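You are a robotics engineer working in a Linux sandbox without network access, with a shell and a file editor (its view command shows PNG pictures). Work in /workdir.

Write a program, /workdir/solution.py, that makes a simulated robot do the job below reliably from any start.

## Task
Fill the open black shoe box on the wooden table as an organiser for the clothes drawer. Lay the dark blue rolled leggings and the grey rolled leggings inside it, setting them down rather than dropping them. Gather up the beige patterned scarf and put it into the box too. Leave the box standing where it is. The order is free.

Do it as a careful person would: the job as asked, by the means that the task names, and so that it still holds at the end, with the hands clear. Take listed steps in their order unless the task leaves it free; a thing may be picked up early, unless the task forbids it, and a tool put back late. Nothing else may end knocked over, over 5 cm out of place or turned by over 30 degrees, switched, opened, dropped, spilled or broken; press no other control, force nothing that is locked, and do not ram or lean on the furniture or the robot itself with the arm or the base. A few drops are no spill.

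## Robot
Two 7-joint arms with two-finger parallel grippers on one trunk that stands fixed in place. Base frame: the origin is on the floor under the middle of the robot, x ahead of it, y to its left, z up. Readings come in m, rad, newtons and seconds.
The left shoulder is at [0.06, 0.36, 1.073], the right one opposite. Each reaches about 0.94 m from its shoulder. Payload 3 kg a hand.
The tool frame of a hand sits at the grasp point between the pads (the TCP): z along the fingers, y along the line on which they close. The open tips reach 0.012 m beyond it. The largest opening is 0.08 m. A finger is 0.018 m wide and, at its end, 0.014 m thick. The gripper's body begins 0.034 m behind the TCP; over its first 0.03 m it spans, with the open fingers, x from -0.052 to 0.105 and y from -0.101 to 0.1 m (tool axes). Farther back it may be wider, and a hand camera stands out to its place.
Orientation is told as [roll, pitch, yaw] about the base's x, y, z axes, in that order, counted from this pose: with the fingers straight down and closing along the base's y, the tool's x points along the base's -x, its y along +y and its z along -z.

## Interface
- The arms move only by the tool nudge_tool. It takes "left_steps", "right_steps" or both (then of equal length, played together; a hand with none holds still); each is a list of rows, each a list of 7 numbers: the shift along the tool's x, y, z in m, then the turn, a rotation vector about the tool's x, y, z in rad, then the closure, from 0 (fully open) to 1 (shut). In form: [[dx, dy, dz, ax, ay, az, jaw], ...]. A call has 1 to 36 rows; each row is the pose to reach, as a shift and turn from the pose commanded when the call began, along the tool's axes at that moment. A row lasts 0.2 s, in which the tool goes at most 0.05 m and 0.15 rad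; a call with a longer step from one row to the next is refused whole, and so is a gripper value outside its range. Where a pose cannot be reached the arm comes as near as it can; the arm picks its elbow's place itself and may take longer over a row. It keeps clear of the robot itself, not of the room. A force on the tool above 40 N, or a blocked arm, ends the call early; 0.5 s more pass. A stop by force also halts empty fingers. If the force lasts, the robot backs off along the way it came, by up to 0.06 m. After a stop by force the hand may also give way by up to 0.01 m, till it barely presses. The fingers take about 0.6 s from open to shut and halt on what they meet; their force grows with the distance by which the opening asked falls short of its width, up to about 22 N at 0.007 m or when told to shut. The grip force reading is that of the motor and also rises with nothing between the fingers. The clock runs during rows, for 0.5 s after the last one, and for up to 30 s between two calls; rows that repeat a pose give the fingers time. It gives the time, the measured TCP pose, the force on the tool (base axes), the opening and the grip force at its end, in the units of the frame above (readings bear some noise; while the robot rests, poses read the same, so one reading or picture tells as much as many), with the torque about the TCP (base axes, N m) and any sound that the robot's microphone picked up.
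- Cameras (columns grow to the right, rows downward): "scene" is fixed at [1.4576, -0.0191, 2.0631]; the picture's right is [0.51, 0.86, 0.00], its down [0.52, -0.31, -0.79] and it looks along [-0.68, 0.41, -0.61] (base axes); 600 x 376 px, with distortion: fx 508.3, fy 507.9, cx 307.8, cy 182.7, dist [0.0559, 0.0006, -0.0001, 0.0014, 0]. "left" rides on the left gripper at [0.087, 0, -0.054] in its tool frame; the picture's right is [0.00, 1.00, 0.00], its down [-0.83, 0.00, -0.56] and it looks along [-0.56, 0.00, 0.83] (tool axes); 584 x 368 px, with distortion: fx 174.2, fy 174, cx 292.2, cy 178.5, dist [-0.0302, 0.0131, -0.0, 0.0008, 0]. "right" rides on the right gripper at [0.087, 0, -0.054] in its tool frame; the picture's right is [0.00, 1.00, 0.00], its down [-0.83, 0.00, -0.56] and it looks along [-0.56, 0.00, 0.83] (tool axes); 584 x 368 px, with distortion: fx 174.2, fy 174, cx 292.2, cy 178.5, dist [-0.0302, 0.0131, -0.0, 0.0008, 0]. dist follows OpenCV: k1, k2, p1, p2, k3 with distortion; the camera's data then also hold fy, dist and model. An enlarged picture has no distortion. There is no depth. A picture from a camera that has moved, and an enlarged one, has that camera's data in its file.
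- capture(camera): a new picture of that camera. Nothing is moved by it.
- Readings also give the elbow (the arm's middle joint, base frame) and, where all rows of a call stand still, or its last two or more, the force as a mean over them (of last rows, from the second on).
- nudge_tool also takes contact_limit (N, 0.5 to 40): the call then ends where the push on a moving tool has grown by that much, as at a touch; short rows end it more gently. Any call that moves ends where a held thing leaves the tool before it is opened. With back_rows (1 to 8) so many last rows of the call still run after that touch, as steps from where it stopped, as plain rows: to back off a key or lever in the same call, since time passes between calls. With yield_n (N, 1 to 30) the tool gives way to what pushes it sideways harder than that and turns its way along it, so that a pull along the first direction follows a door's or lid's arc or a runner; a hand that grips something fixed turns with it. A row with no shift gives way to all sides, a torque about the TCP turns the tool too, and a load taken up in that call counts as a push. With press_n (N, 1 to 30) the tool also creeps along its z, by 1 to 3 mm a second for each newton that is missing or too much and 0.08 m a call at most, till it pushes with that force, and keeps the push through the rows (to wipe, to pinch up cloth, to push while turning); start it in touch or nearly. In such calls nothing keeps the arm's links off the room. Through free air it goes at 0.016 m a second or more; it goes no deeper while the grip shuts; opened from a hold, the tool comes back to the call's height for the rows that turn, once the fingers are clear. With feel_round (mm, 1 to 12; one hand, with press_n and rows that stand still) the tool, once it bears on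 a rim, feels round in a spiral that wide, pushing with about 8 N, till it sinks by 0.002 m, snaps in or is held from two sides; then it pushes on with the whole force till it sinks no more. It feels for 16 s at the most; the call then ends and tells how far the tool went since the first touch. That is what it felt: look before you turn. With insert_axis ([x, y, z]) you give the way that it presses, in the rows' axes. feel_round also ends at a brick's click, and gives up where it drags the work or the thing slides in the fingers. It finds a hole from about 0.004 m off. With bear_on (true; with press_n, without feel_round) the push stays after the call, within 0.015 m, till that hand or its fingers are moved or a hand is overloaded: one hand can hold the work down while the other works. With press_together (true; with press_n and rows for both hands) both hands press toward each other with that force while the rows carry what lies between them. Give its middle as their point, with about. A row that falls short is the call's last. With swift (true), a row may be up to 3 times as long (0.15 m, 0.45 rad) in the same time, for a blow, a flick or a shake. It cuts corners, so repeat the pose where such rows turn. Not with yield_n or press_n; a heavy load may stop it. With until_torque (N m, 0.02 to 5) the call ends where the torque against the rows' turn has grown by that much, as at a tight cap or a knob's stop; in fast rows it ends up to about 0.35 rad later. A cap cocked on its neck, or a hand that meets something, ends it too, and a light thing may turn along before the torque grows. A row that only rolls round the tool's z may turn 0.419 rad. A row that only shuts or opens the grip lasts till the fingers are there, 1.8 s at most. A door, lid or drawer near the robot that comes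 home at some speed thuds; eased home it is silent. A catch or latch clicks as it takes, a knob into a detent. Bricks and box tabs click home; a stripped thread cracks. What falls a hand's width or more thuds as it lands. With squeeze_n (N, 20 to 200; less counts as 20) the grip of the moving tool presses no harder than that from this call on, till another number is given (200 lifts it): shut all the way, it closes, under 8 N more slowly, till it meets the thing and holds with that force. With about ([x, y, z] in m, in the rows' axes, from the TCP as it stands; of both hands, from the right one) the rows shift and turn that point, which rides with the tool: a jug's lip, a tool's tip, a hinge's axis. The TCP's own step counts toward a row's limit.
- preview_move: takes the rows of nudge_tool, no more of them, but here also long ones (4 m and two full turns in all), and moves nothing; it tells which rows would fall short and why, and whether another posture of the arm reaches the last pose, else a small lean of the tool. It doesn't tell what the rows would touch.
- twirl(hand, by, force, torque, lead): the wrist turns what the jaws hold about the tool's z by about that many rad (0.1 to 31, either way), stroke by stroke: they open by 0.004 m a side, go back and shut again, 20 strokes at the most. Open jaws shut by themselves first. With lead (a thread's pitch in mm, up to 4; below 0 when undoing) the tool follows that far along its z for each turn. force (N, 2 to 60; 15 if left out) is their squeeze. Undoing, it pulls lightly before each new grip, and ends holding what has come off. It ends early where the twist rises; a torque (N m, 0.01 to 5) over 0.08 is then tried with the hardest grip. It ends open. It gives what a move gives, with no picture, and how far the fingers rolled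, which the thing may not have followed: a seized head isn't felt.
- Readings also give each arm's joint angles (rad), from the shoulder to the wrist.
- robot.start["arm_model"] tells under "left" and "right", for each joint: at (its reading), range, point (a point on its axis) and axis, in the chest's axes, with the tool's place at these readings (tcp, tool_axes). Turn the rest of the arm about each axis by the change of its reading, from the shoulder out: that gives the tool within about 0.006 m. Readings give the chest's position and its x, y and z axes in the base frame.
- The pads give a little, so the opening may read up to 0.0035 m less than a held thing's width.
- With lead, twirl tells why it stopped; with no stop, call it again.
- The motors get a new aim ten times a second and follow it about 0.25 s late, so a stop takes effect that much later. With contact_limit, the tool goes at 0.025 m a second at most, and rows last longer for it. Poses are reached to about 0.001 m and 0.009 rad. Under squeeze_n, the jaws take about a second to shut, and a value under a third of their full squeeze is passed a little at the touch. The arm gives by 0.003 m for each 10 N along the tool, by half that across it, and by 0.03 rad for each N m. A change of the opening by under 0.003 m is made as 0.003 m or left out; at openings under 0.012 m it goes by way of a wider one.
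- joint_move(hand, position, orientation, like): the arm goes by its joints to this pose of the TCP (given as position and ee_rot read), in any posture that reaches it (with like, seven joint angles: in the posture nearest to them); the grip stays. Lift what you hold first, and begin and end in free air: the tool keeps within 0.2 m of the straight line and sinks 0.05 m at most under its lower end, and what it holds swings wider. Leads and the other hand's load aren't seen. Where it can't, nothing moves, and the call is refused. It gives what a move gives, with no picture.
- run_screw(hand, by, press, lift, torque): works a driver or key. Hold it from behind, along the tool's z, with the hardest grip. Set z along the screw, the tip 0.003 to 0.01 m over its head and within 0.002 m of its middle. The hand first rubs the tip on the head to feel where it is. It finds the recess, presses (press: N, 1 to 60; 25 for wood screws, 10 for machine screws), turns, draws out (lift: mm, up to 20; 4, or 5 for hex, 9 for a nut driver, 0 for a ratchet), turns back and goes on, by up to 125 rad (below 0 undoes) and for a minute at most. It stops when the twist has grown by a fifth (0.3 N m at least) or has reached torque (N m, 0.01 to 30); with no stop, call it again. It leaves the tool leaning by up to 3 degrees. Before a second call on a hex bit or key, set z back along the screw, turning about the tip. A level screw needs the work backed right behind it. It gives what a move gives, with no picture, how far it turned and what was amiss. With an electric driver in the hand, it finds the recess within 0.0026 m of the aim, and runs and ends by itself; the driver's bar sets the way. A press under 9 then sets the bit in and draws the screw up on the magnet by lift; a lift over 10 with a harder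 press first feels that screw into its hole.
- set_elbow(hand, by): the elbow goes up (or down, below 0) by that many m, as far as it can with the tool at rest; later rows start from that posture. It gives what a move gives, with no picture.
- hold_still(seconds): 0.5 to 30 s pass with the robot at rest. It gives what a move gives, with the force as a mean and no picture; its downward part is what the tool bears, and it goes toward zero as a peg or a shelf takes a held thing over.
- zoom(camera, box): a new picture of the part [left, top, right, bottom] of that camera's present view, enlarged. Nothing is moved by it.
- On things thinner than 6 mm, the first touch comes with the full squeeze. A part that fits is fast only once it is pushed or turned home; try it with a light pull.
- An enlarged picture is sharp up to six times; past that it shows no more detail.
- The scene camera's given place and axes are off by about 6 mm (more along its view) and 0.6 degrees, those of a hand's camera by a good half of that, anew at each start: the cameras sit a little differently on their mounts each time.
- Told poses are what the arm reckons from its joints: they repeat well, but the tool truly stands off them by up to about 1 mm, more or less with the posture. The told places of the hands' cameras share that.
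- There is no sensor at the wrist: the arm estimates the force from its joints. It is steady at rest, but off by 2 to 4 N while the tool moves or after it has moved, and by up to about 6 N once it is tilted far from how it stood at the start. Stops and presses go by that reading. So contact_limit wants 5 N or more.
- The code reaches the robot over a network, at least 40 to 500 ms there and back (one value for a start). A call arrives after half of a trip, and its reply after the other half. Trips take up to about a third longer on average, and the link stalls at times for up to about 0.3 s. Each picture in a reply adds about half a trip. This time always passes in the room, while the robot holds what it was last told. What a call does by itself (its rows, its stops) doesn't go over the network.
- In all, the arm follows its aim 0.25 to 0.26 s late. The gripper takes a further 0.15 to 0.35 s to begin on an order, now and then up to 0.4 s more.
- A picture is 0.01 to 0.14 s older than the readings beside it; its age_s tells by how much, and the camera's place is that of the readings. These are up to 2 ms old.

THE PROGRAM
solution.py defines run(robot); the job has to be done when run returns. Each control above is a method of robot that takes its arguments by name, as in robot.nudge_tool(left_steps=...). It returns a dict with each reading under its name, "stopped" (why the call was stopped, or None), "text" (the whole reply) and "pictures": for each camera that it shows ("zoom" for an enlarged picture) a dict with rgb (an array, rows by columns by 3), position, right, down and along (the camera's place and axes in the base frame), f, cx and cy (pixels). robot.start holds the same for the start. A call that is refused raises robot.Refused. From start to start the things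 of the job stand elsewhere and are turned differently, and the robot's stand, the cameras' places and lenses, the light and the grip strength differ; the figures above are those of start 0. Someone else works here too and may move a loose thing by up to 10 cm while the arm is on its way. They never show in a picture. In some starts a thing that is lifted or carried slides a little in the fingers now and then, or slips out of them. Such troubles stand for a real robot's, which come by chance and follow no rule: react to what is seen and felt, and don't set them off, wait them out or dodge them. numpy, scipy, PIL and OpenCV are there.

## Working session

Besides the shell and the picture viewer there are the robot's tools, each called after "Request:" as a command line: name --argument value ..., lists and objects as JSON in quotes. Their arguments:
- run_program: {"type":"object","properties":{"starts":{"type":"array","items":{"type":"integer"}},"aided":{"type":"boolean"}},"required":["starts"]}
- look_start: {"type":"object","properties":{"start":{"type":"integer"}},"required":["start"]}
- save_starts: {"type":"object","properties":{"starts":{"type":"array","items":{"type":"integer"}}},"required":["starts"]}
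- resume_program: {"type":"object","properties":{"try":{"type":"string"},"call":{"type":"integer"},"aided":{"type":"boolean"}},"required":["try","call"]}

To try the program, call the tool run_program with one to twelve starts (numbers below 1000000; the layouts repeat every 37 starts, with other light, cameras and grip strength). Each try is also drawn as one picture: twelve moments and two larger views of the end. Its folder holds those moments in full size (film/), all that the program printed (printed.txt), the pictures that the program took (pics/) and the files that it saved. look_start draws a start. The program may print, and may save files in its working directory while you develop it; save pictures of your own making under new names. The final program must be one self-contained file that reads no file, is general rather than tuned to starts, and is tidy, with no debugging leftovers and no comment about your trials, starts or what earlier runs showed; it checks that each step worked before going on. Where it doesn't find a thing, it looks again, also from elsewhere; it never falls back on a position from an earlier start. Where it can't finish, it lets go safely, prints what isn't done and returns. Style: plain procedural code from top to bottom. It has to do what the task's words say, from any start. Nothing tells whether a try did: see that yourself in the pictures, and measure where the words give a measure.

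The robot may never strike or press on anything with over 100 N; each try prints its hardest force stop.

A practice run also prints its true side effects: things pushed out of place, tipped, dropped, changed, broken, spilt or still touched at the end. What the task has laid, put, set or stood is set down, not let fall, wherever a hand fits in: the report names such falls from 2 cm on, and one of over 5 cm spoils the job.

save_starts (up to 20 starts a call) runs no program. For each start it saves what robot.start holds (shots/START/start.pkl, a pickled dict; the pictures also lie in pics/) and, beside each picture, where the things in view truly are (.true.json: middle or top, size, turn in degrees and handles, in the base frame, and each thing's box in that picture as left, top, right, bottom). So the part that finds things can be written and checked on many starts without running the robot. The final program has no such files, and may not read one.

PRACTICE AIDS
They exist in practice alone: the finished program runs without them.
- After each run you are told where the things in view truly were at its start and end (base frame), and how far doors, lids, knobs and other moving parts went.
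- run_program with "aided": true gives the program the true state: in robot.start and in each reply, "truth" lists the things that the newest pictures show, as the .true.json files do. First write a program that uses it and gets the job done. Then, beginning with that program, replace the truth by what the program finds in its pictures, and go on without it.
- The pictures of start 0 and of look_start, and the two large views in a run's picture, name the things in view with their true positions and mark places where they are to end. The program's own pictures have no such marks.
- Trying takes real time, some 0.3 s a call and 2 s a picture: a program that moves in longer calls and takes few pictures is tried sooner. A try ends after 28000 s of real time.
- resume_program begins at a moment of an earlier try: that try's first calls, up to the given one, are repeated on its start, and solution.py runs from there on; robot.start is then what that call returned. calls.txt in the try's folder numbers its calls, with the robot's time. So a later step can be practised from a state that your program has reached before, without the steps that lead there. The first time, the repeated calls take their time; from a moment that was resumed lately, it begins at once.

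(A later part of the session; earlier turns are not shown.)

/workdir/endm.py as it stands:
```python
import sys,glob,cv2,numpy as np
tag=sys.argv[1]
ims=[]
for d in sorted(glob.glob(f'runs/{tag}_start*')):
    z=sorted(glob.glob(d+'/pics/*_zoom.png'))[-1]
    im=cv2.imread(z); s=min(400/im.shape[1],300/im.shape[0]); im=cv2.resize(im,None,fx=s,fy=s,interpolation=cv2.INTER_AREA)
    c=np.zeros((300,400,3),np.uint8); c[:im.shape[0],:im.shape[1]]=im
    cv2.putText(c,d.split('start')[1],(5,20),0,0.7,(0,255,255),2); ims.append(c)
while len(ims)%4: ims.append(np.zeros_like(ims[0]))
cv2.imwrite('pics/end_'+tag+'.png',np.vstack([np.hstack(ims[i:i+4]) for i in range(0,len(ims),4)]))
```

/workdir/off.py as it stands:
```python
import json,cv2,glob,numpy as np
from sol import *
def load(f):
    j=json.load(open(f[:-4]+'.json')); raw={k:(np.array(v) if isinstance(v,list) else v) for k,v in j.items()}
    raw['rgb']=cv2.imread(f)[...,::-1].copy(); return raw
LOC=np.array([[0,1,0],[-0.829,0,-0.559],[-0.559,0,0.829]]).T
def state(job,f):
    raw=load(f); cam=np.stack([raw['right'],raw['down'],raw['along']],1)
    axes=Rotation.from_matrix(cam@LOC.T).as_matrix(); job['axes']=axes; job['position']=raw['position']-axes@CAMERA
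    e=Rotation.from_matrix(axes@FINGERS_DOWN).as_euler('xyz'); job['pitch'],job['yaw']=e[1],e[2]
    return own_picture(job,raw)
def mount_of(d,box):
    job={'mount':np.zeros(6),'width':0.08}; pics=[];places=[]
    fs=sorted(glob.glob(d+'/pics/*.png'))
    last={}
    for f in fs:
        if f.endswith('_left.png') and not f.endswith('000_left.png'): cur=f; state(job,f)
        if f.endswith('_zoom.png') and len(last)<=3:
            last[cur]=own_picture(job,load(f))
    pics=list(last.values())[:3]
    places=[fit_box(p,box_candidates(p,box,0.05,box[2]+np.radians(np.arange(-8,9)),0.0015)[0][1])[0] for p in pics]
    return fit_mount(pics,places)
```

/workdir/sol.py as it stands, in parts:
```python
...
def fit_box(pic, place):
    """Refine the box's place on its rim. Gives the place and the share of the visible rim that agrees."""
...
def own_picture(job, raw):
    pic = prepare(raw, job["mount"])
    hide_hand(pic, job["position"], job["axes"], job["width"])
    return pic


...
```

Request:
run_program --starts '[244,255,256,257,258,259,260,261,262,263,264,265]'

```text
start 244: the program ran to its end; ended at 188 s after 93 calls; force stops 0; side effects: none; picture: runs/025_start244/film.png
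truly, at the start (base frame, m): rolled leggings middle [0.254, 0.831, 0.82], turned 49.0 degrees; shoe box middle [0.458, 0.795, 0.858], turned -134.0 degrees; rolled leggings middle [0.03, 1.04, 0.82], turned -30.0 degrees; patterned scarf middle [0.664, 0.552, 0.807], its own corners (two of the hem, then the upper outer ends) [[0.684, 0.734, 0.801], [0.482, 0.545, 0.819], [0.652, 0.357, 0.806], [0.84, 0.537, 0.803]], the middle of its top edge [0.731, 0.446, 0.811], 34% lying open
truly, at the end (base frame, m): rolled leggings middle [0.491, 0.821, 0.824], turned 135.0 degrees; shoe box middle [0.458, 0.795, 0.858], turned -134.0 degrees; rolled leggings middle [0.43, 0.766, 0.824], turned -45.0 degrees; patterned scarf middle [0.469, 0.798, 0.857], its own corners (two of the hem, then the upper outer ends) [[0.368, 0.746, 0.806], [0.452, 0.709, 0.837], [0.602, 0.843, 0.806], [0.479, 0.894, 0.82]], the middle of its top edge [0.563, 0.848, 0.847], 14% lying open

start 255: the program ran to its end; ended at 165 s after 93 calls; force stops 0; side effects: none; picture: runs/025_start255/film.png
truly, at the start (base frame, m): rolled leggings middle [0.272, 1.004, 0.82], turned 62.0 degrees; shoe box middle [0.365, 0.815, 0.858], turned 40.0 degrees; rolled leggings middle [0.016, 1.112, 0.82], turned -96.0 degrees; patterned scarf middle [0.523, 0.623, 0.807], its own corners (two of the hem, then the upper outer ends) [[0.543, 0.805, 0.801], [0.341, 0.615, 0.819], [0.51, 0.428, 0.806], [0.699, 0.607, 0.803]], the middle of its top edge [0.589, 0.516, 0.811], 34% lying open
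truly, at the end (base frame, m): rolled leggings middle [0.399, 0.842, 0.824], turned 130.0 degrees; shoe box middle [0.365, 0.815, 0.858], turned 40.0 degrees; rolled leggings middle [0.335, 0.788, 0.824], turned -49.0 degrees; patterned scarf middle [0.374, 0.818, 0.856], its own corners (two of the hem, then the upper outer ends) [[0.274, 0.759, 0.805], [0.348, 0.727, 0.835], [0.509, 0.858, 0.805], [0.392, 0.916, 0.823]], the middle of its top edge [0.48, 0.859, 0.855], 15% lying open
truly, parts that move: iron heat dial turns from 0 (shut) to 270 (open) degrees: 0 at the start, 0 to 0 on the way, 0 at the end

start 256: the program ran to its end; ended at 147 s after 83 calls; force stops 0; side effects: none; picture: runs/025_start256/film.png
truly, at the start (base frame, m): rolled leggings middle [-0.019, 0.879, 0.82], turned -139.0 degrees; shoe box middle [0.201, 0.757, 0.858], turned -114.0 degrees; rolled leggings middle [-0.029, 1.118, 0.82], turned -31.0 degrees; patterned scarf middle [0.452, 0.553, 0.807], its own corners (two of the hem, then the upper outer ends) [[0.472, 0.734, 0.801], [0.27, 0.545, 0.819], [0.44, 0.357, 0.806], [0.628, 0.537, 0.803]], the middle of its top edge [0.519, 0.446, 0.811], 34% lying open
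truly, at the end (base frame, m): rolled leggings middle [0.186, 0.719, 0.824], turned -25.0 degrees; shoe box middle [0.201, 0.758, 0.858], turned -114.0 degrees; rolled leggings middle [0.219, 0.796, 0.824], turned -24.0 degrees; patterned scarf middle [0.204, 0.762, 0.859], its own corners (two of the hem, then the upper outer ends) [[0.133, 0.679, 0.805], [0.223, 0.673, 0.835], [0.305, 0.827, 0.805], [0.187, 0.851, 0.82]], the middle of its top edge [0.259, 0.852, 0.849], 15% lying open

start 257: the program ran to its end; ended at 159 s after 84 calls; force stops 0; side effects: none; picture: runs/025_start257/film.png
truly, at the start (base frame, m): rolled leggings middle [0.268, 0.867, 0.82], turned 130.0 degrees; shoe box middle [0.479, 0.801, 0.858], turned 43.0 degrees; rolled leggings middle [0.064, 1.087, 0.82], turned 82.0 degrees; patterned scarf middle [0.664, 0.553, 0.807], its own corners (two of the hem, then the upper outer ends) [[0.684, 0.734, 0.801], [0.482, 0.545, 0.819], [0.652, 0.357, 0.806], [0.84, 0.537, 0.803]], the middle of its top edge [0.731, 0.446, 0.811], 34% lying open
truly, at the end (base frame, m): rolled leggings middle [0.513, 0.826, 0.824], turned 132.0 degrees; shoe box middle [0.479, 0.801, 0.858], turned 43.0 degrees; rolled leggings middle [0.45, 0.774, 0.824], turned 133.0 degrees; patterned scarf middle [0.484, 0.805, 0.856], its own corners (two of the hem, then the upper outer ends) [[0.376, 0.767, 0.805], [0.465, 0.717, 0.832], [0.624, 0.848, 0.805], [0.497, 0.9, 0.817]], the middle of its top edge [0.575, 0.864, 0.845], 16% lying open

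start 258: the program ran to its end; ended at 150 s after 84 calls; force stops 0; side effects: none; picture: runs/025_start258/film.png
truly, at the start (base frame, m): rolled leggings middle [0.01, 0.998, 0.82], turned 41.0 degrees; shoe box middle [0.397, 0.868, 0.858], turned -154.0 degrees; rolled leggings middle [0.085, 0.862, 0.82], turned -157.0 degrees; patterned scarf middle [0.523, 0.552, 0.807], its own corners (two of the hem, then the upper outer ends) [[0.543, 0.734, 0.801], [0.341, 0.545, 0.819], [0.51, 0.357, 0.806], [0.699, 0.537, 0.803]], the middle of its top edge [0.589, 0.446, 0.811], 34% lying open
truly, at the end (base frame, m): rolled leggings middle [0.438, 0.883, 0.824], turned 115.0 degrees; shoe box middle [0.398, 0.869, 0.858], turned -154.0 degrees; rolled leggings middle [0.361, 0.85, 0.824], turned 116.0 degrees; patterned scarf middle [0.407, 0.87, 0.856], its own corners (two of the hem, then the upper outer ends) [[0.29, 0.878, 0.813], [0.36, 0.789, 0.834], [0.555, 0.892, 0.805], [0.454, 0.952, 0.816]], the middle of its top edge [0.508, 0.913, 0.841], 15% lying open

start 259: the program ran to its end; ended at 163 s after 99 calls; force stops 0; side effects: none; picture: runs/025_start259/film.png
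truly, at the start (base frame, m): rolled leggings middle [0.201, 0.699, 0.82], turned -93.0 degrees; shoe box middle [0.329, 0.865, 0.858], turned 135.0 degrees; rolled leggings middle [-0.021, 1.108, 0.82], turned 148.0 degrees; patterned scarf middle [0.487, 0.517, 0.807], its own corners (two of the hem, then the upper outer ends) [[0.507, 0.699, 0.801], [0.306, 0.509, 0.819], [0.475, 0.321, 0.806], [0.664, 0.501, 0.803]], the middle of its top edge [0.554, 0.41, 0.811], 34% lying open
truly, at the end (base frame, m): rolled leggings middle [0.368, 0.845, 0.824], turned -137.0 degrees; shoe box middle [0.329, 0.865, 0.858], turned 135.0 degrees; rolled leggings middle [0.301, 0.894, 0.824], turned -135.0 degrees; patterned scarf middle [0.33, 0.861, 0.855], its own corners (two of the hem, then the upper outer ends) [[0.242, 0.946, 0.805], [0.238, 0.877, 0.833], [0.365, 0.723, 0.805], [0.414, 0.834, 0.81]], the middle of its top edge [0.386, 0.768, 0.848], 16% lying open
truly, parts that move: iron heat dial turns from 0 (shut) to 270 (open) degrees: 0 at the start, 0 to 0 on the way, 0 at the end

start 260: the program ran to its end; ended at 205 s after 106 calls; force stops 0; side effects: none; picture: runs/025_start260/film.png
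truly, at the start (base frame, m): rolled leggings middle [0.251, 1.044, 0.82], turned -149.0 degrees; shoe box middle [0.385, 0.906, 0.858], turned 33.0 degrees; rolled leggings middle [0.047, 0.854, 0.82], turned -38.0 degrees; patterned scarf middle [0.523, 0.623, 0.807], its own corners (two of the hem, then the upper outer ends) [[0.543, 0.805, 0.801], [0.341, 0.615, 0.819], [0.51, 0.428, 0.806], [0.699, 0.607, 0.803]], the middle of its top edge [0.589, 0.516, 0.811], 34% lying open
truly, at the end (base frame, m): rolled leggings middle [0.414, 0.937, 0.824], turned 123.0 degrees; shoe box middle [0.385, 0.906, 0.858], turned 33.0 degrees; rolled leggings middle [0.351, 0.882, 0.824], turned -56.0 degrees; patterned scarf middle [0.391, 0.908, 0.856], its own corners (two of the hem, then the upper outer ends) [[0.287, 0.844, 0.805], [0.359, 0.819, 0.836], [0.536, 0.917, 0.805], [0.419, 0.996, 0.821]], the middle of its top edge [0.489, 0.955, 0.845], 15% lying open

start 261: the program ran to its end; ended at 174 s after 96 calls; force stops 0; side effects: none; picture: runs/025_start261/film.png
truly, at the start (base frame, m): rolled leggings middle [0.162, 0.881, 0.82], turned 28.0 degrees; shoe box middle [0.362, 0.822, 0.858], turned 55.0 degrees; rolled leggings middle [0.043, 1.016, 0.82], turned -44.0 degrees; patterned scarf middle [0.594, 0.623, 0.807], its own corners (two of the hem, then the upper outer ends) [[0.613, 0.805, 0.801], [0.412, 0.615, 0.819], [0.581, 0.428, 0.806], [0.77, 0.607, 0.803]], the middle of its top edge [0.66, 0.516, 0.811], 34% lying open
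truly, at the end (base frame, m): rolled leggings middle [0.382, 0.859, 0.824], turned 145.0 degrees; shoe box middle [0.362, 0.822, 0.858], turned 55.0 degrees; rolled leggings middle [0.338, 0.787, 0.824], turned -35.0 degrees; patterned scarf middle [0.37, 0.827, 0.858], its own corners (two of the hem, then the upper outer ends) [[0.276, 0.761, 0.808], [0.364, 0.729, 0.833], [0.473, 0.913, 0.805], [0.358, 0.921, 0.829]], the middle of its top edge [0.46, 0.895, 0.853], 15% lying open

start 262: the program ran to its end; ended at 170 s after 88 calls; force stops 0; side effects: none; picture: runs/025_start262/film.png
truly, at the start (base frame, m): rolled leggings middle [0.278, 0.698, 0.82], turned 145.0 degrees; shoe box middle [0.483, 0.929, 0.858], turned -113.0 degrees; rolled leggings middle [0.058, 0.879, 0.82], turned 6.0 degrees; patterned scarf middle [0.593, 0.553, 0.807], its own corners (two of the hem, then the upper outer ends) [[0.613, 0.734, 0.801], [0.412, 0.545, 0.819], [0.581, 0.357, 0.806], [0.77, 0.537, 0.803]], the middle of its top edge [0.66, 0.446, 0.811], 34% lying open
truly, at the end (base frame, m): rolled leggings middle [0.467, 0.891, 0.824], turned 156.0 degrees; shoe box middle [0.484, 0.929, 0.858], turned -113.0 degrees; rolled leggings middle [0.498, 0.969, 0.824], turned -23.0 degrees; patterned scarf middle [0.478, 0.927, 0.857], its own corners (two of the hem, then the upper outer ends) [[0.556, 1.017, 0.805], [0.465, 1.015, 0.827], [0.398, 0.859, 0.805], [0.489, 0.833, 0.813]], the middle of its top edge [0.411, 0.838, 0.853], 15% lying open

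start 263: the program ran to its end; ended at 149 s after 89 calls; force stops 0; side effects: none; picture: runs/025_start263/film.png
truly, at the start (base frame, m): rolled leggings middle [0.043, 0.855, 0.82], turned -33.0 degrees; shoe box middle [0.209, 0.676, 0.858], turned 46.0 degrees; rolled leggings middle [-0.029, 1.085, 0.82], turned 83.0 degrees; patterned scarf middle [0.452, 0.552, 0.807], its own corners (two of the hem, then the upper outer ends) [[0.472, 0.734, 0.801], [0.27, 0.545, 0.819], [0.44, 0.357, 0.806], [0.628, 0.537, 0.803]], the middle of its top edge [0.519, 0.446, 0.811], 34% lying open
truly, at the end (base frame, m): rolled leggings middle [0.238, 0.707, 0.824], turned -45.0 degrees; shoe box middle [0.209, 0.677, 0.858], turned 46.0 degrees; rolled leggings middle [0.184, 0.645, 0.824], turned 136.0 degrees; patterned scarf middle [0.211, 0.678, 0.856], its own corners (two of the hem, then the upper outer ends) [[0.114, 0.602, 0.805], [0.208, 0.586, 0.838], [0.348, 0.736, 0.805], [0.216, 0.768, 0.834]], the middle of its top edge [0.287, 0.755, 0.847], 15% lying open

start 264: the program ran to its end; ended at 182 s after 95 calls; force stops 0; side effects: none; picture: runs/025_start264/film.png
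truly, at the start (base frame, m): rolled leggings middle [0.333, 0.973, 0.82], turned 130.0 degrees; shoe box middle [0.428, 0.746, 0.858], turned -136.0 degrees; rolled leggings middle [0.097, 1.052, 0.82], turned 177.0 degrees; patterned scarf middle [0.664, 0.623, 0.807], its own corners (two of the hem, then the upper outer ends) [[0.684, 0.805, 0.801], [0.482, 0.615, 0.819], [0.652, 0.428, 0.806], [0.84, 0.607, 0.803]], the middle of its top edge [0.731, 0.517, 0.811], 34% lying open
truly, at the end (base frame, m): rolled leggings middle [0.399, 0.718, 0.824], turned 133.0 degrees; shoe box middle [0.428, 0.746, 0.858], turned -136.0 degrees; rolled leggings middle [0.459, 0.774, 0.824], turned 134.0 degrees; patterned scarf middle [0.437, 0.749, 0.858], its own corners (two of the hem, then the upper outer ends) [[0.337, 0.704, 0.805], [0.419, 0.655, 0.836], [0.561, 0.805, 0.806], [0.454, 0.847, 0.82]], the middle of its top edge [0.535, 0.799, 0.85], 14% lying open

start 265: the program ran to its end; ended at 167 s after 99 calls; force stops 0; side effects: none; picture: runs/025_start265/film.png
truly, at the start (base frame, m): rolled leggings middle [0.286, 0.954, 0.82], turned 27.0 degrees; shoe box middle [0.52, 0.899, 0.858], turned 65.0 degrees; rolled leggings middle [-0.029, 1.089, 0.82], turned -75.0 degrees; patterned scarf middle [0.594, 0.552, 0.807], its own corners (two of the hem, then the upper outer ends) [[0.613, 0.734, 0.801], [0.412, 0.545, 0.819], [0.581, 0.357, 0.806], [0.77, 0.537, 0.803]], the middle of its top edge [0.66, 0.446, 0.811], 34% lying open
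truly, at the end (base frame, m): rolled leggings middle [0.543, 0.934, 0.824], turned 155.0 degrees; shoe box middle [0.52, 0.899, 0.858], turned 65.0 degrees; rolled leggings middle [0.501, 0.863, 0.824], turned -26.0 degrees; patterned scarf middle [0.514, 0.893, 0.856], its own corners (two of the hem, then the upper outer ends) [[0.576, 1.001, 0.805], [0.502, 0.982, 0.835], [0.41, 0.805, 0.805], [0.53, 0.805, 0.82]], the middle of its top edge [0.46, 0.804, 0.839], 15% lying open
truly, parts that move: iron heat dial turns from 0 (shut) to 270 (open) degrees: 0 at the start, 0 to 0 on the way, 0 at the end
```

```bash
cd /workdir; python endm.py 025; cat runs/025_*/printed.txt; cat > seq.py <<'E'
import sys,glob,json
for d in sorted(glob.glob(f'runs/{sys.argv[1]}_start*')):
    zs=[json.load(open(f))['position'][2] for f in sorted(glob.glob(d+'/pics/*_left.json'))][4:]
    print(d[14:],' '.join('|' if z>1.3 else 'L' if z>1.22 else '%d'%round(z*100) for z in zs))
E
mv seq.py heights.py; python heights.py 025; echo; python heights.py 024; echo; python heights.py 022
```

```text
244 | 105 95 90 104 90 | 108 104 95 90 104 90 | | 113 |
255 | 105 95 | 104 95 90 103 90 | 105 95 90 104 90 | | 113 |
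256 | 105 95 90 104 90 | 105 95 90 104 90 | | 113 |
257 | 105 95 90 104 90 | 105 95 90 104 90 | | 113 |
258 | 105 95 90 103 90 | 105 95 90 104 90 | | 113 |
259 | 105 95 | 104 95 90 104 91 | 105 93 88 103 89 | | 113 113 |
260 | 105 95 | 105 95 90 103 90 | 108 102 95 90 104 91 | | 113 |
261 | 104 94 89 103 90 | 107 104 94 89 104 90 | | 112 |
262 | L 105 95 90 104 90 | L 105 95 90 103 91 | | 113 113 |
263 | L 105 95 90 104 91 | 103 93 88 106 93 93 | | 113 |
264 | 105 95 | 105 95 90 104 90 | 105 95 90 103 91 | | 113 |
265 | L 105 95 | 105 95 90 104 91 | 105 95 90 104 90 | | 113 |

243 | 105 95 90 104 90 | 105 95 90 104 90 | | 113 |
244 | 105 95 90 103 90 | 108 105 102 93 88 101 101 109 101 101 109 99 104 112 101 102 110 | 102 93 88 101 102 110 100 101 109 102 89 | | 113 |
245 | 105 95 90 103 90 | 105 95 90 104 91 | | 113 |
246 | 105 95 90 104 90 | 105 95 90 103 90 | | 113 |
247 | 105 95 90 104 90 | 108 102 102 93 88 102 88 | | 113 |
248 | 105 95 90 104 90 | 105 95 90 104 90 | | 113 113 |
249 | L 105 95 | L 104 95 90 104 90 | 105 95 90 104 90 | | 113 |
250 | 104 94 89 104 90 | 108 105 105 95 90 104 90 | | 113 |
251 | 105 95 90 104 90 | 105 95 90 104 90 | | 113 |
252 | 105 95 90 104 91 | 105 95 | 105 95 90 104 91 | | 113 |
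253 | 104 94 89 103 90 | 105 95 90 104 90 | | 113 |
254 | 105 95 | 105 95 90 104 90 | 105 95 90 104 90 | | 113 |

1016 | 105 95 90 103 90 | 105 95 90 104 90 | | 113 |
1019 | 105 95 90 104 90 | 104 95 90 104 90 | | 113 |
1040 | 102 93 88 106 92 91 | 104 95 | 105 95 90 104 91 | | 113 |
1043 | 105 95 90 104 91 | 108 105 95 90 104 90 | | 113 |
1067 | 104 94 89 103 90 | 105 95 90 104 90 | | 113 |
236 | 104 95 89 104 90 | 104 95 | 108 105 95 90 104 90 | | 113 |
237 | 104 95 | 104 95 90 103 90 | 105 95 90 104 90 | | 113 |
238 | 104 95 90 103 90 | 105 95 90 104 104 91 | | 113 |
239 | 105 95 | 104 95 90 104 90 | 105 95 90 104 90 | | 113 |
240 | 105 95 90 104 90 | 105 95 90 104 91 | | 113 |
241 | 105 95 90 104 90 | 105 95 90 104 90 | | 113 113 |
242 118 | | 105 95 | 105 95 90 104 90 | 105 95 90 104 90 | | L 113 |
```

View /workdir/pics/end_025.png

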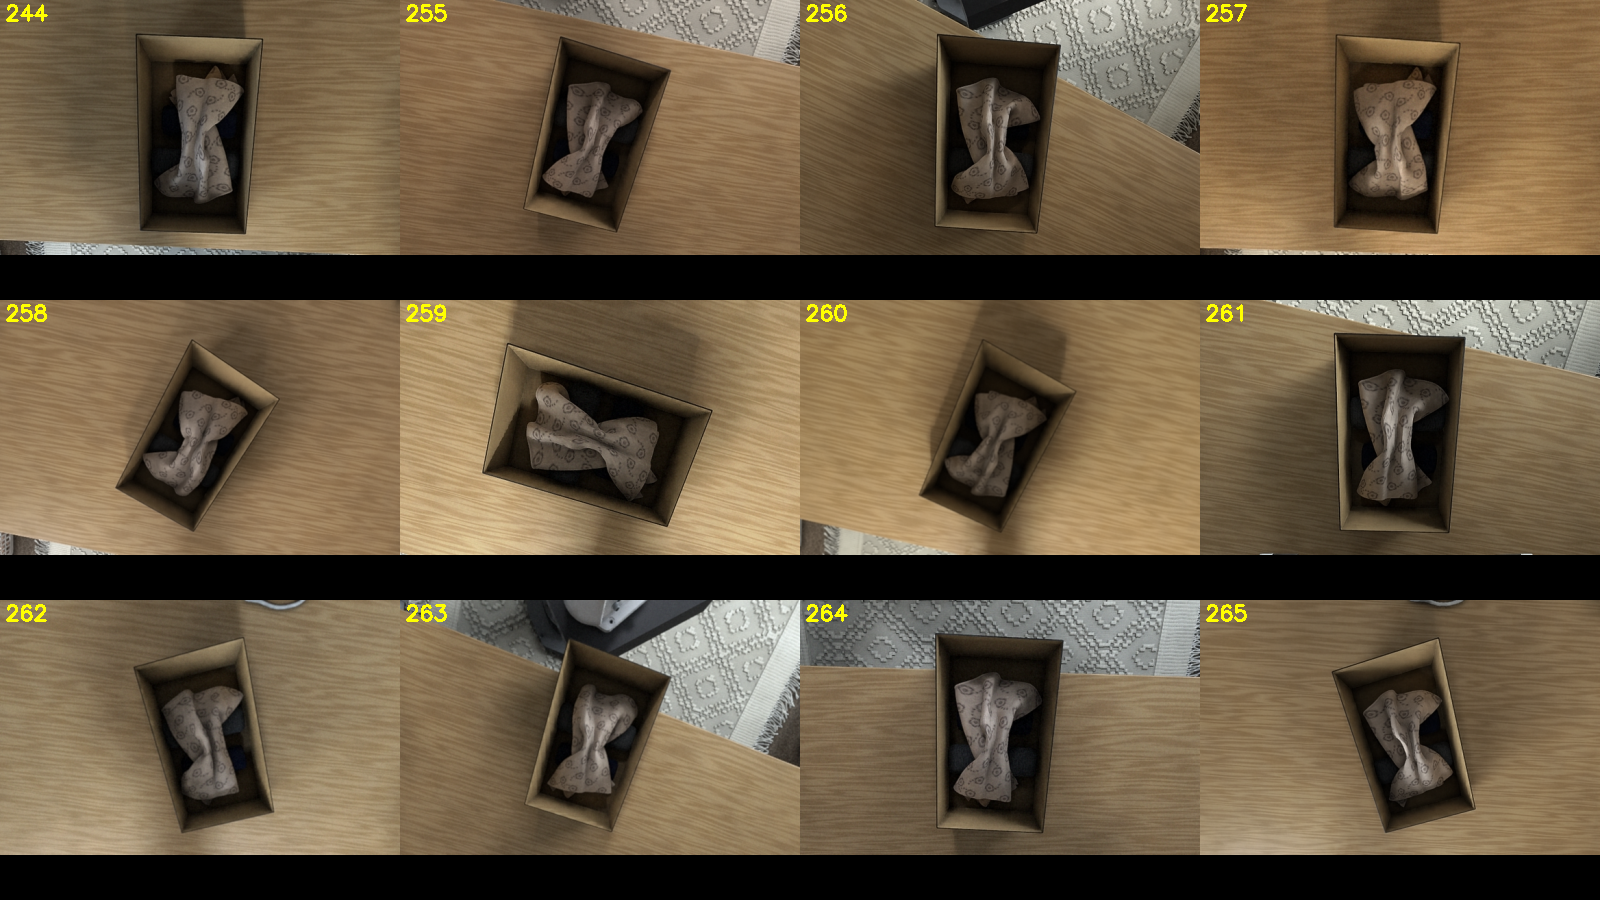

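```bash
cd /workdir; cat > aborts.py <<'E'
import sys,glob,json,cv2,numpy as np
ims=[]
def add(f,d):
    im=cv2.resize(cv2.imread(f[:-5]+'.png'),(292,184),interpolation=cv2.INTER_AREA); im=np.uint8(255*(im/255.)**0.8); cv2.putText(im,d[14:]+' '+f.split('/')[-1][:3],(5,16),0,0.5,(0,255,255),2); ims.append(im)
for d in sorted(glob.glob(f'runs/{sys.argv[1]}_start*')):
    fs=sorted(glob.glob(d+'/pics/*_left.json')); zs=[json.load(open(f))['position'][2] for f in fs]
    for i in range(4,len(fs)-1):
        if zs[i+1]>1.3 and 0.92<zs[i]<0.97 and zs[i-2]>1.07: add(fs[i-1],d); add(fs[i],d)
for d in sorted(glob.glob(f'runs/{sys.argv[1]}_start*')):
    fs=sorted(glob.glob(d+'/pics/*_left.json')); zs=[json.load(open(f))['position'][2] for f in fs]
    for i in range(4,len(fs)-1):
        if zs[i+1]>1.3 and zs[i]<0.97 and zs[i-1]<0.97:
            while len(ims)%6: ims.append(ims[0]*0)
            for k in range(i-3,i+3): add(fs[k],d)
while len(ims)%6: ims.append(ims[0]*0)
cv2.imwrite('pics/a.png',np.vstack([np.hstack(ims[i:i+6]) for i in range(0,len(ims),6)]))
E
python aborts.py 025
```

```text
(no output)
```

View /workdir/pics/a.png

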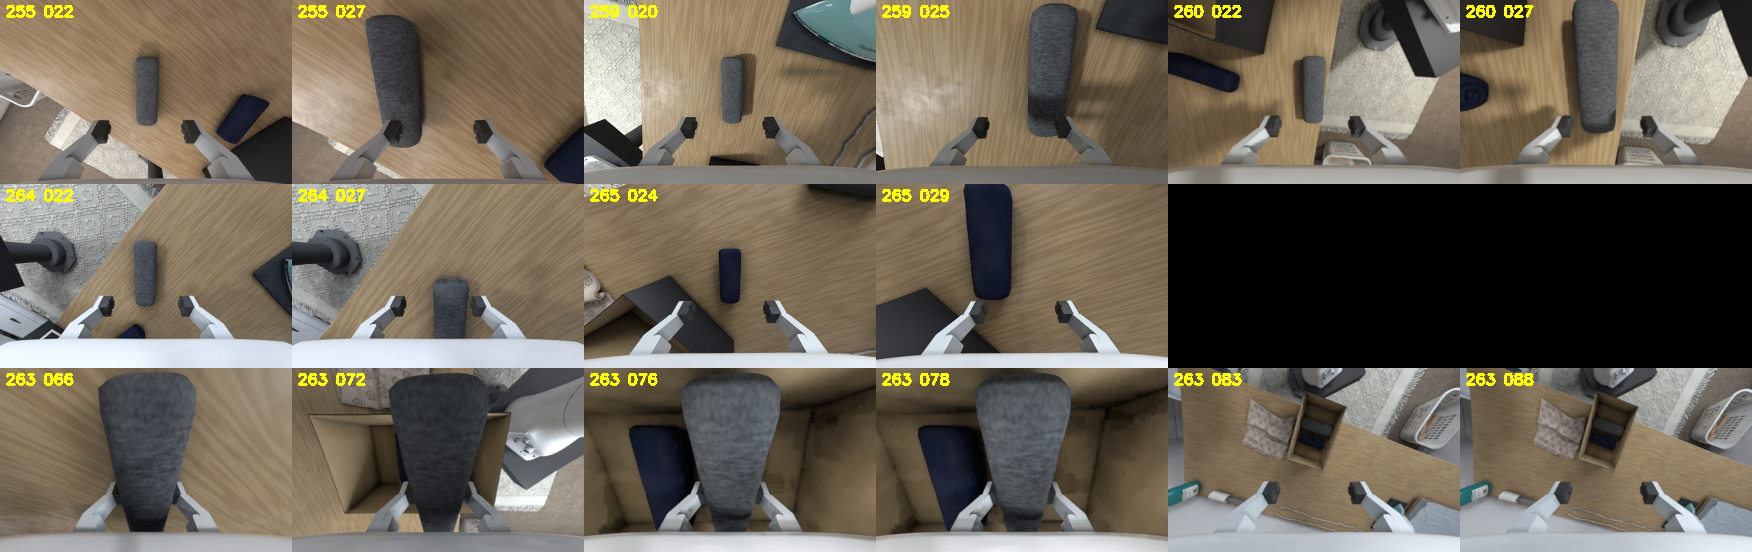

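Request:
run_program --starts '[266,267,268,269,270,271,272,273,274,275,276,277]'

```text
start 266: the program ran to its end; ended at 177 s after 96 calls; force stops 0; side effects: none; picture: runs/026_start266/film.png
truly, at the start (base frame, m): rolled leggings middle [0.303, 0.952, 0.82], turned -155.0 degrees; shoe box middle [0.506, 0.815, 0.858], turned -168.0 degrees; rolled leggings middle [-0.003, 1.014, 0.82], turned 167.0 degrees; patterned scarf middle [0.594, 0.552, 0.807], its own corners (two of the hem, then the upper outer ends) [[0.613, 0.734, 0.801], [0.412, 0.545, 0.819], [0.581, 0.357, 0.806], [0.77, 0.537, 0.803]], the middle of its top edge [0.66, 0.446, 0.811], 34% lying open
truly, at the end (base frame, m): rolled leggings middle [0.547, 0.825, 0.824], turned 102.0 degrees; shoe box middle [0.506, 0.815, 0.858], turned -168.0 degrees; rolled leggings middle [0.466, 0.807, 0.824], turned 102.0 degrees; patterned scarf middle [0.512, 0.82, 0.857], its own corners (two of the hem, then the upper outer ends) [[0.393, 0.806, 0.805], [0.454, 0.74, 0.835], [0.651, 0.804, 0.805], [0.579, 0.876, 0.821]], the middle of its top edge [0.628, 0.813, 0.855], 15% lying open

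start 267: the program ran to its end; ended at 138 s after 81 calls; force stops 0; side effects: none; picture: runs/026_start267/film.png
truly, at the start (base frame, m): rolled leggings middle [0.305, 1.013, 0.82], turned 125.0 degrees; shoe box middle [0.407, 0.766, 0.858], turned -146.0 degrees; rolled leggings middle [0.096, 1.018, 0.82], turned -68.0 degrees; patterned scarf middle [0.664, 0.623, 0.807], its own corners (two of the hem, then the upper outer ends) [[0.684, 0.805, 0.801], [0.482, 0.615, 0.819], [0.652, 0.428, 0.806], [0.84, 0.607, 0.803]], the middle of its top edge [0.731, 0.516, 0.811], 34% lying open
truly, at the end (base frame, m): rolled leggings middle [0.441, 0.788, 0.824], turned 124.0 degrees; shoe box middle [0.407, 0.766, 0.858], turned -146.0 degrees; rolled leggings middle [0.373, 0.743, 0.824], turned -56.0 degrees; patterned scarf middle [0.414, 0.765, 0.856], its own corners (two of the hem, then the upper outer ends) [[0.3, 0.745, 0.805], [0.372, 0.682, 0.827], [0.552, 0.792, 0.806], [0.464, 0.853, 0.811]], the middle of its top edge [0.527, 0.794, 0.856], 15% lying open

start 268: the program ran to its end; ended at 183 s after 84 calls; force stops 0; side effects: none; picture: runs/026_start268/film.png
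truly, at the start (base frame, m): rolled leggings middle [0.138, 0.874, 0.82], turned 60.0 degrees; shoe box middle [0.444, 0.833, 0.858], turned 29.0 degrees; rolled leggings middle [0.027, 1.036, 0.82], turned -160.0 degrees; patterned scarf middle [0.594, 0.623, 0.807], its own corners (two of the hem, then the upper outer ends) [[0.613, 0.805, 0.801], [0.412, 0.615, 0.819], [0.581, 0.428, 0.806], [0.77, 0.607, 0.803]], the middle of its top edge [0.66, 0.516, 0.811], 34% lying open
truly, at the end (base frame, m): rolled leggings middle [0.482, 0.848, 0.824], turned 119.0 degrees; shoe box middle [0.444, 0.833, 0.858], turned 29.0 degrees; rolled leggings middle [0.409, 0.813, 0.824], turned 119.0 degrees; patterned scarf middle [0.452, 0.837, 0.855], its own corners (two of the hem, then the upper outer ends) [[0.339, 0.802, 0.805], [0.406, 0.754, 0.828], [0.594, 0.852, 0.805], [0.498, 0.917, 0.812]], the middle of its top edge [0.566, 0.865, 0.859], 14% lying open

start 269: the program ran to its end; ended at 186 s after 88 calls; force stops 0; side effects: none; picture: runs/026_start269/film.png
truly, at the start (base frame, m): rolled leggings middle [0.293, 0.82, 0.82], turned 49.0 degrees; shoe box middle [0.575, 0.852, 0.858], turned -57.0 degrees; rolled leggings middle [0.048, 0.925, 0.82], turned -9.0 degrees; patterned scarf middle [0.629, 0.517, 0.807], its own corners (two of the hem, then the upper outer ends) [[0.649, 0.699, 0.801], [0.447, 0.509, 0.819], [0.616, 0.322, 0.806], [0.805, 0.501, 0.803]], the middle of its top edge [0.695, 0.41, 0.811], 34% lying open
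truly, at the end (base frame, m): rolled leggings middle [0.548, 0.885, 0.824], turned 32.0 degrees; shoe box middle [0.576, 0.853, 0.858], turned -57.0 degrees; rolled leggings middle [0.597, 0.818, 0.824], turned -147.0 degrees; patterned scarf middle [0.576, 0.845, 0.854], its own corners (two of the hem, then the upper outer ends) [[0.515, 0.949, 0.805], [0.489, 0.877, 0.84], [0.604, 0.706, 0.806], [0.659, 0.809, 0.814]], the middle of its top edge [0.61, 0.735, 0.85], 14% lying open

start 270: the program ran to its end; ended at 158 s after 90 calls; force stops 0; side effects: none; picture: runs/026_start270/film.png
truly, at the start (base frame, m): rolled leggings middle [0.215, 0.89, 0.82], turned 37.0 degrees; shoe box middle [0.361, 0.75, 0.858], turned -142.0 degrees; rolled leggings middle [0.113, 1.003, 0.82], turned 93.0 degrees; patterned scarf middle [0.593, 0.553, 0.807], its own corners (two of the hem, then the upper outer ends) [[0.613, 0.734, 0.801], [0.412, 0.545, 0.819], [0.581, 0.357, 0.806], [0.77, 0.537, 0.803]], the middle of its top edge [0.66, 0.446, 0.811], 34% lying open
truly, at the end (base frame, m): rolled leggings middle [0.392, 0.781, 0.824], turned -52.0 degrees; shoe box middle [0.361, 0.751, 0.858], turned -142.0 degrees; rolled leggings middle [0.33, 0.724, 0.824], turned 128.0 degrees; patterned scarf middle [0.363, 0.754, 0.855], its own corners (two of the hem, then the upper outer ends) [[0.272, 0.684, 0.805], [0.345, 0.664, 0.838], [0.513, 0.786, 0.805], [0.387, 0.847, 0.821]], the middle of its top edge [0.449, 0.819, 0.841], 15% lying open

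start 271: the program ran to its end; ended at 147 s after 83 calls; force stops 0; side effects: none; picture: runs/026_start271/film.png
truly, at the start (base frame, m): rolled leggings middle [0.001, 0.892, 0.82], turned -149.0 degrees; shoe box middle [0.336, 0.901, 0.858], turned -115.0 degrees; rolled leggings middle [0.15, 1.106, 0.82], turned -143.0 degrees; patterned scarf middle [0.452, 0.623, 0.807], its own corners (two of the hem, then the upper outer ends) [[0.472, 0.805, 0.801], [0.27, 0.615, 0.819], [0.44, 0.428, 0.806], [0.628, 0.607, 0.803]], the middle of its top edge [0.519, 0.516, 0.811], 34% lying open
truly, at the end (base frame, m): rolled leggings middle [0.316, 0.866, 0.824], turned 155.0 degrees; shoe box middle [0.34, 0.9, 0.858], turned -115.0 degrees; rolled leggings middle [0.353, 0.939, 0.824], turned 156.0 degrees; patterned scarf middle [0.346, 0.904, 0.855], its own corners (two of the hem, then the upper outer ends) [[0.287, 0.8, 0.805], [0.366, 0.82, 0.841], [0.449, 0.992, 0.808], [0.336, 1.003, 0.817]], the middle of its top edge [0.392, 1.011, 0.853], 13% lying open

start 272: the program ran to its end; ended at 181 s after 83 calls; force stops 0; side effects: none; picture: runs/026_start272/film.png
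truly, at the start (base frame, m): rolled leggings middle [0.152, 0.857, 0.82], turned 76.0 degrees; shoe box middle [0.451, 0.843, 0.858], turned -145.0 degrees; rolled leggings middle [0.039, 1.148, 0.82], turned 82.0 degrees; patterned scarf middle [0.523, 0.553, 0.807], its own corners (two of the hem, then the upper outer ends) [[0.543, 0.734, 0.801], [0.341, 0.545, 0.819], [0.51, 0.357, 0.806], [0.699, 0.537, 0.803]], the middle of its top edge [0.589, 0.446, 0.811], 34% lying open
truly, at the end (base frame, m): rolled leggings middle [0.489, 0.862, 0.824], turned 125.0 degrees; shoe box middle [0.451, 0.843, 0.858], turned -145.0 degrees; rolled leggings middle [0.418, 0.82, 0.824], turned 126.0 degrees; patterned scarf middle [0.452, 0.848, 0.856], its own corners (two of the hem, then the upper outer ends) [[0.349, 0.786, 0.805], [0.428, 0.759, 0.833], [0.598, 0.877, 0.805], [0.486, 0.936, 0.82]], the middle of its top edge [0.543, 0.902, 0.84], 16% lying open
truly, parts that move: iron heat dial turns from 0 (shut) to 270 (open) degrees: 0 at the start, 0 to 0 on the way, 0 at the end

start 273: the program ran to its end; ended at 181 s after 99 calls; force stops 0; side effects: none; picture: runs/026_start273/film.png
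truly, at the start (base frame, m): rolled leggings middle [0.345, 1.038, 0.82], turned -127.0 degrees; shoe box middle [0.473, 0.827, 0.858], turned 44.0 degrees; rolled leggings middle [0.034, 1.087, 0.82], turned 33.0 degrees; patterned scarf middle [0.664, 0.552, 0.807], its own corners (two of the hem, then the upper outer ends) [[0.684, 0.734, 0.801], [0.482, 0.545, 0.819], [0.652, 0.357, 0.806], [0.84, 0.537, 0.803]], the middle of its top edge [0.731, 0.446, 0.811], 34% lying open
truly, at the end (base frame, m): rolled leggings middle [0.504, 0.854, 0.824], turned -47.0 degrees; shoe box middle [0.473, 0.827, 0.858], turned 44.0 degrees; rolled leggings middle [0.444, 0.799, 0.824], turned -46.0 degrees; patterned scarf middle [0.479, 0.827, 0.856], its own corners (two of the hem, then the upper outer ends) [[0.378, 0.788, 0.805], [0.466, 0.735, 0.835], [0.617, 0.878, 0.805], [0.484, 0.924, 0.823]], the middle of its top edge [0.549, 0.902, 0.838], 16% lying open
truly, parts that move: iron heat dial turns from 0 (shut) to 270 (open) degrees: 0 at the start, 0 to 0 on the way, 0 at the end

start 274: the program ran to its end; ended at 158 s after 94 calls; force stops 0; side effects: none; picture: runs/026_start274/film.png
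truly, at the start (base frame, m): rolled leggings middle [0.186, 0.893, 0.82], turned -100.0 degrees; shoe box middle [0.283, 0.707, 0.858], turned -135.0 degrees; rolled leggings middle [0.027, 1.042, 0.82], turned -77.0 degrees; patterned scarf middle [0.487, 0.517, 0.807], its own corners (two of the hem, then the upper outer ends) [[0.507, 0.699, 0.801], [0.306, 0.509, 0.819], [0.475, 0.322, 0.806], [0.664, 0.501, 0.803]], the middle of its top edge [0.554, 0.41, 0.811], 34% lying open
truly, at the end (base frame, m): rolled leggings middle [0.26, 0.673, 0.824], turned -45.0 degrees; shoe box middle [0.283, 0.707, 0.858], turned -135.0 degrees; rolled leggings middle [0.313, 0.738, 0.824], turned -45.0 degrees; patterned scarf middle [0.285, 0.714, 0.857], its own corners (two of the hem, then the upper outer ends) [[0.2, 0.638, 0.805], [0.273, 0.614, 0.831], [0.399, 0.758, 0.805], [0.318, 0.802, 0.811]], the middle of its top edge [0.377, 0.785, 0.862], 16% lying open
truly, parts that move: iron heat dial turns from 0 (shut) to 270 (open) degrees: 0 at the start, 0 to 0 on the way, 0 at the end

start 275: the program ran to its end; ended at 206 s after 105 calls; force stops 0; side effects: none; picture: runs/026_start275/film.png
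truly, at the start (base frame, m): rolled leggings middle [0.127, 0.993, 0.82], turned -37.0 degrees; shoe box middle [0.505, 0.779, 0.858], turned 19.0 degrees; rolled leggings middle [0.028, 1.089, 0.82], turned 33.0 degrees; patterned scarf middle [0.664, 0.553, 0.807], its own corners (two of the hem, then the upper outer ends) [[0.684, 0.734, 0.801], [0.482, 0.545, 0.819], [0.652, 0.357, 0.806], [0.84, 0.537, 0.803]], the middle of its top edge [0.731, 0.446, 0.811], 34% lying open
truly, at the end (base frame, m): rolled leggings middle [0.542, 0.797, 0.824], turned 109.0 degrees; shoe box middle [0.506, 0.779, 0.858], turned 19.0 degrees; rolled leggings middle [0.467, 0.765, 0.824], turned -71.0 degrees; patterned scarf middle [0.513, 0.778, 0.856], its own corners (two of the hem, then the upper outer ends) [[0.398, 0.791, 0.806], [0.453, 0.707, 0.834], [0.66, 0.779, 0.805], [0.562, 0.86, 0.823]], the middle of its top edge [0.625, 0.794, 0.849], 14% lying open
truly, parts that move: iron heat dial turns from 0 (shut) to 270 (open) degrees: 0 at the start, 0 to 0 on the way, 0 at the end

start 276: the program ran to its end; ended at 165 s after 85 calls; force stops 0; side effects: none; picture: runs/026_start276/film.png
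truly, at the start (base frame, m): rolled leggings middle [0.231, 0.988, 0.82], turned -103.0 degrees; shoe box middle [0.426, 0.817, 0.858], turned -142.0 degrees; rolled leggings middle [0.069, 1.072, 0.82], turned -40.0 degrees; patterned scarf middle [0.594, 0.552, 0.807], its own corners (two of the hem, then the upper outer ends) [[0.613, 0.734, 0.801], [0.412, 0.545, 0.819], [0.581, 0.357, 0.806], [0.77, 0.537, 0.803]], the middle of its top edge [0.66, 0.446, 0.811], 34% lying open
truly, at the end (base frame, m): rolled leggings middle [0.461, 0.841, 0.824], turned -52.0 degrees; shoe box middle [0.426, 0.817, 0.858], turned -142.0 degrees; rolled leggings middle [0.395, 0.792, 0.824], turned -52.0 degrees; patterned scarf middle [0.428, 0.819, 0.856], its own corners (two of the hem, then the upper outer ends) [[0.318, 0.789, 0.805], [0.402, 0.729, 0.832], [0.562, 0.876, 0.808], [0.449, 0.905, 0.832]], the middle of its top edge [0.518, 0.891, 0.857], 15% lying open
truly, parts that move: iron heat dial turns from 0 (shut) to 270 (open) degrees: 0 at the start, 0 to 0 on the way, 0 at the end

start 277: the program ran to its end; ended at 149 s after 84 calls; force stops 0; side effects: none; picture: runs/026_start277/film.png
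truly, at the start (base frame, m): rolled leggings middle [0.082, 0.931, 0.82], turned -65.0 degrees; shoe box middle [0.504, 0.829, 0.858], turned 38.0 degrees; rolled leggings middle [-0.016, 1.127, 0.82], turned 120.0 degrees; patterned scarf middle [0.594, 0.552, 0.807], its own corners (two of the hem, then the upper outer ends) [[0.613, 0.734, 0.801], [0.412, 0.545, 0.819], [0.581, 0.357, 0.806], [0.77, 0.537, 0.803]], the middle of its top edge [0.66, 0.446, 0.811], 34% lying open
truly, at the end (base frame, m): rolled leggings middle [0.539, 0.856, 0.824], turned -52.0 degrees; shoe box middle [0.504, 0.83, 0.858], turned 38.0 degrees; rolled leggings middle [0.473, 0.805, 0.824], turned 129.0 degrees; patterned scarf middle [0.503, 0.836, 0.856], its own corners (two of the hem, then the upper outer ends) [[0.398, 0.784, 0.805], [0.489, 0.741, 0.84], [0.645, 0.836, 0.808], [0.524, 0.925, 0.828]], the middle of its top edge [0.588, 0.901, 0.843], 15% lying open
```

```bash
cd /workdir; python endm.py 026; cat runs/026_*/printed.txt; python heights.py 026; python - <<'E'
import cv2,glob,numpy as np
fs=sorted(glob.glob('runs/026_start271/pics/*_left.png'))
ims=[]
for f in fs[4:]:
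    im=cv2.resize(cv2.imread(f),(350,220),interpolation=cv2.INTER_AREA); im=np.uint8(255*(im/255.)**0.8); cv2.putText(im,f.split('/')[-1][:3],(5,20),0,0.6,(0,255,255),2); ims.append(im)
while len(ims)%5: ims.append(ims[0]*0)
cv2.imwrite('pics/a.png',np.vstack([np.hstack(ims[i:i+5]) for i in range(0,len(ims),5)]))
E
cat > t38.py <<'E'
from off import *
import sys
d='runs/026_start271'; true=np.array([0.336,0.901,np.radians(-115)])
mount,box,miss=mount_of(d,true); print(box.round(4),miss)
job={'mount':mount,'width':0.08}; high=False
for f in sorted(glob.glob(d+'/pics/*.png'))[4:]:
    if f.endswith('_left.png'): state(job,f); high=job['position'][2]>1.2
    elif f.endswith('_zoom.png') and high:
        pl,ag=fit_box(own_picture(job,load(f)),box); print(f[-12:],pl.round(4),round(ag,2)); high=False
E
python t38.py
```

```text
266 | 105 95 90 103 90 | 108 104 95 90 104 90 | | 113 |
267 | 105 95 90 103 90 | 105 95 90 104 90 | | 113 |
268 | 105 95 90 104 90 | 105 95 90 104 90 | | 113 |
269 | 105 95 90 103 90 | 105 95 90 104 90 | | 113 |
270 | 104 94 89 104 90 | 108 105 95 90 104 90 | | 113 |
271 | 102 93 88 106 92 90 | 105 95 90 104 91 | | 113 |
272 | 105 95 90 104 90 | 105 95 90 104 90 | | 113 |
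273 | 104 94 | 105 95 90 104 90 | 105 95 90 104 91 | | 113 |
274 | 105 95 90 104 90 | 105 95 | 105 95 90 104 91 | | 113 |
275 | 104 95 90 104 90 | 105 95 | 105 95 90 104 104 90 | | 113 |
276 | 105 95 90 103 90 | 105 95 90 104 90 | | 113 |
277 | 105 95 90 103 90 | 105 95 90 104 90 | | 113 |
[ 0.3382  0.9001 -2.0104] 0.48938213246872814
012_zoom.png [ 0.3387  0.9003 -2.0108] 0.98
015_zoom.png [ 0.3386  0.9002 -2.0107] 0.98
047_zoom.png [ 0.3417  0.8998 -2.0091] 1.0
076_zoom.png [ 0.3415  0.8997 -2.0089] 0.99
082_zoom.png [ 0.3419  0.8996 -2.0094] 0.99
104_zoom.png [ 0.3413  0.9001 -2.0095] 1.0
```

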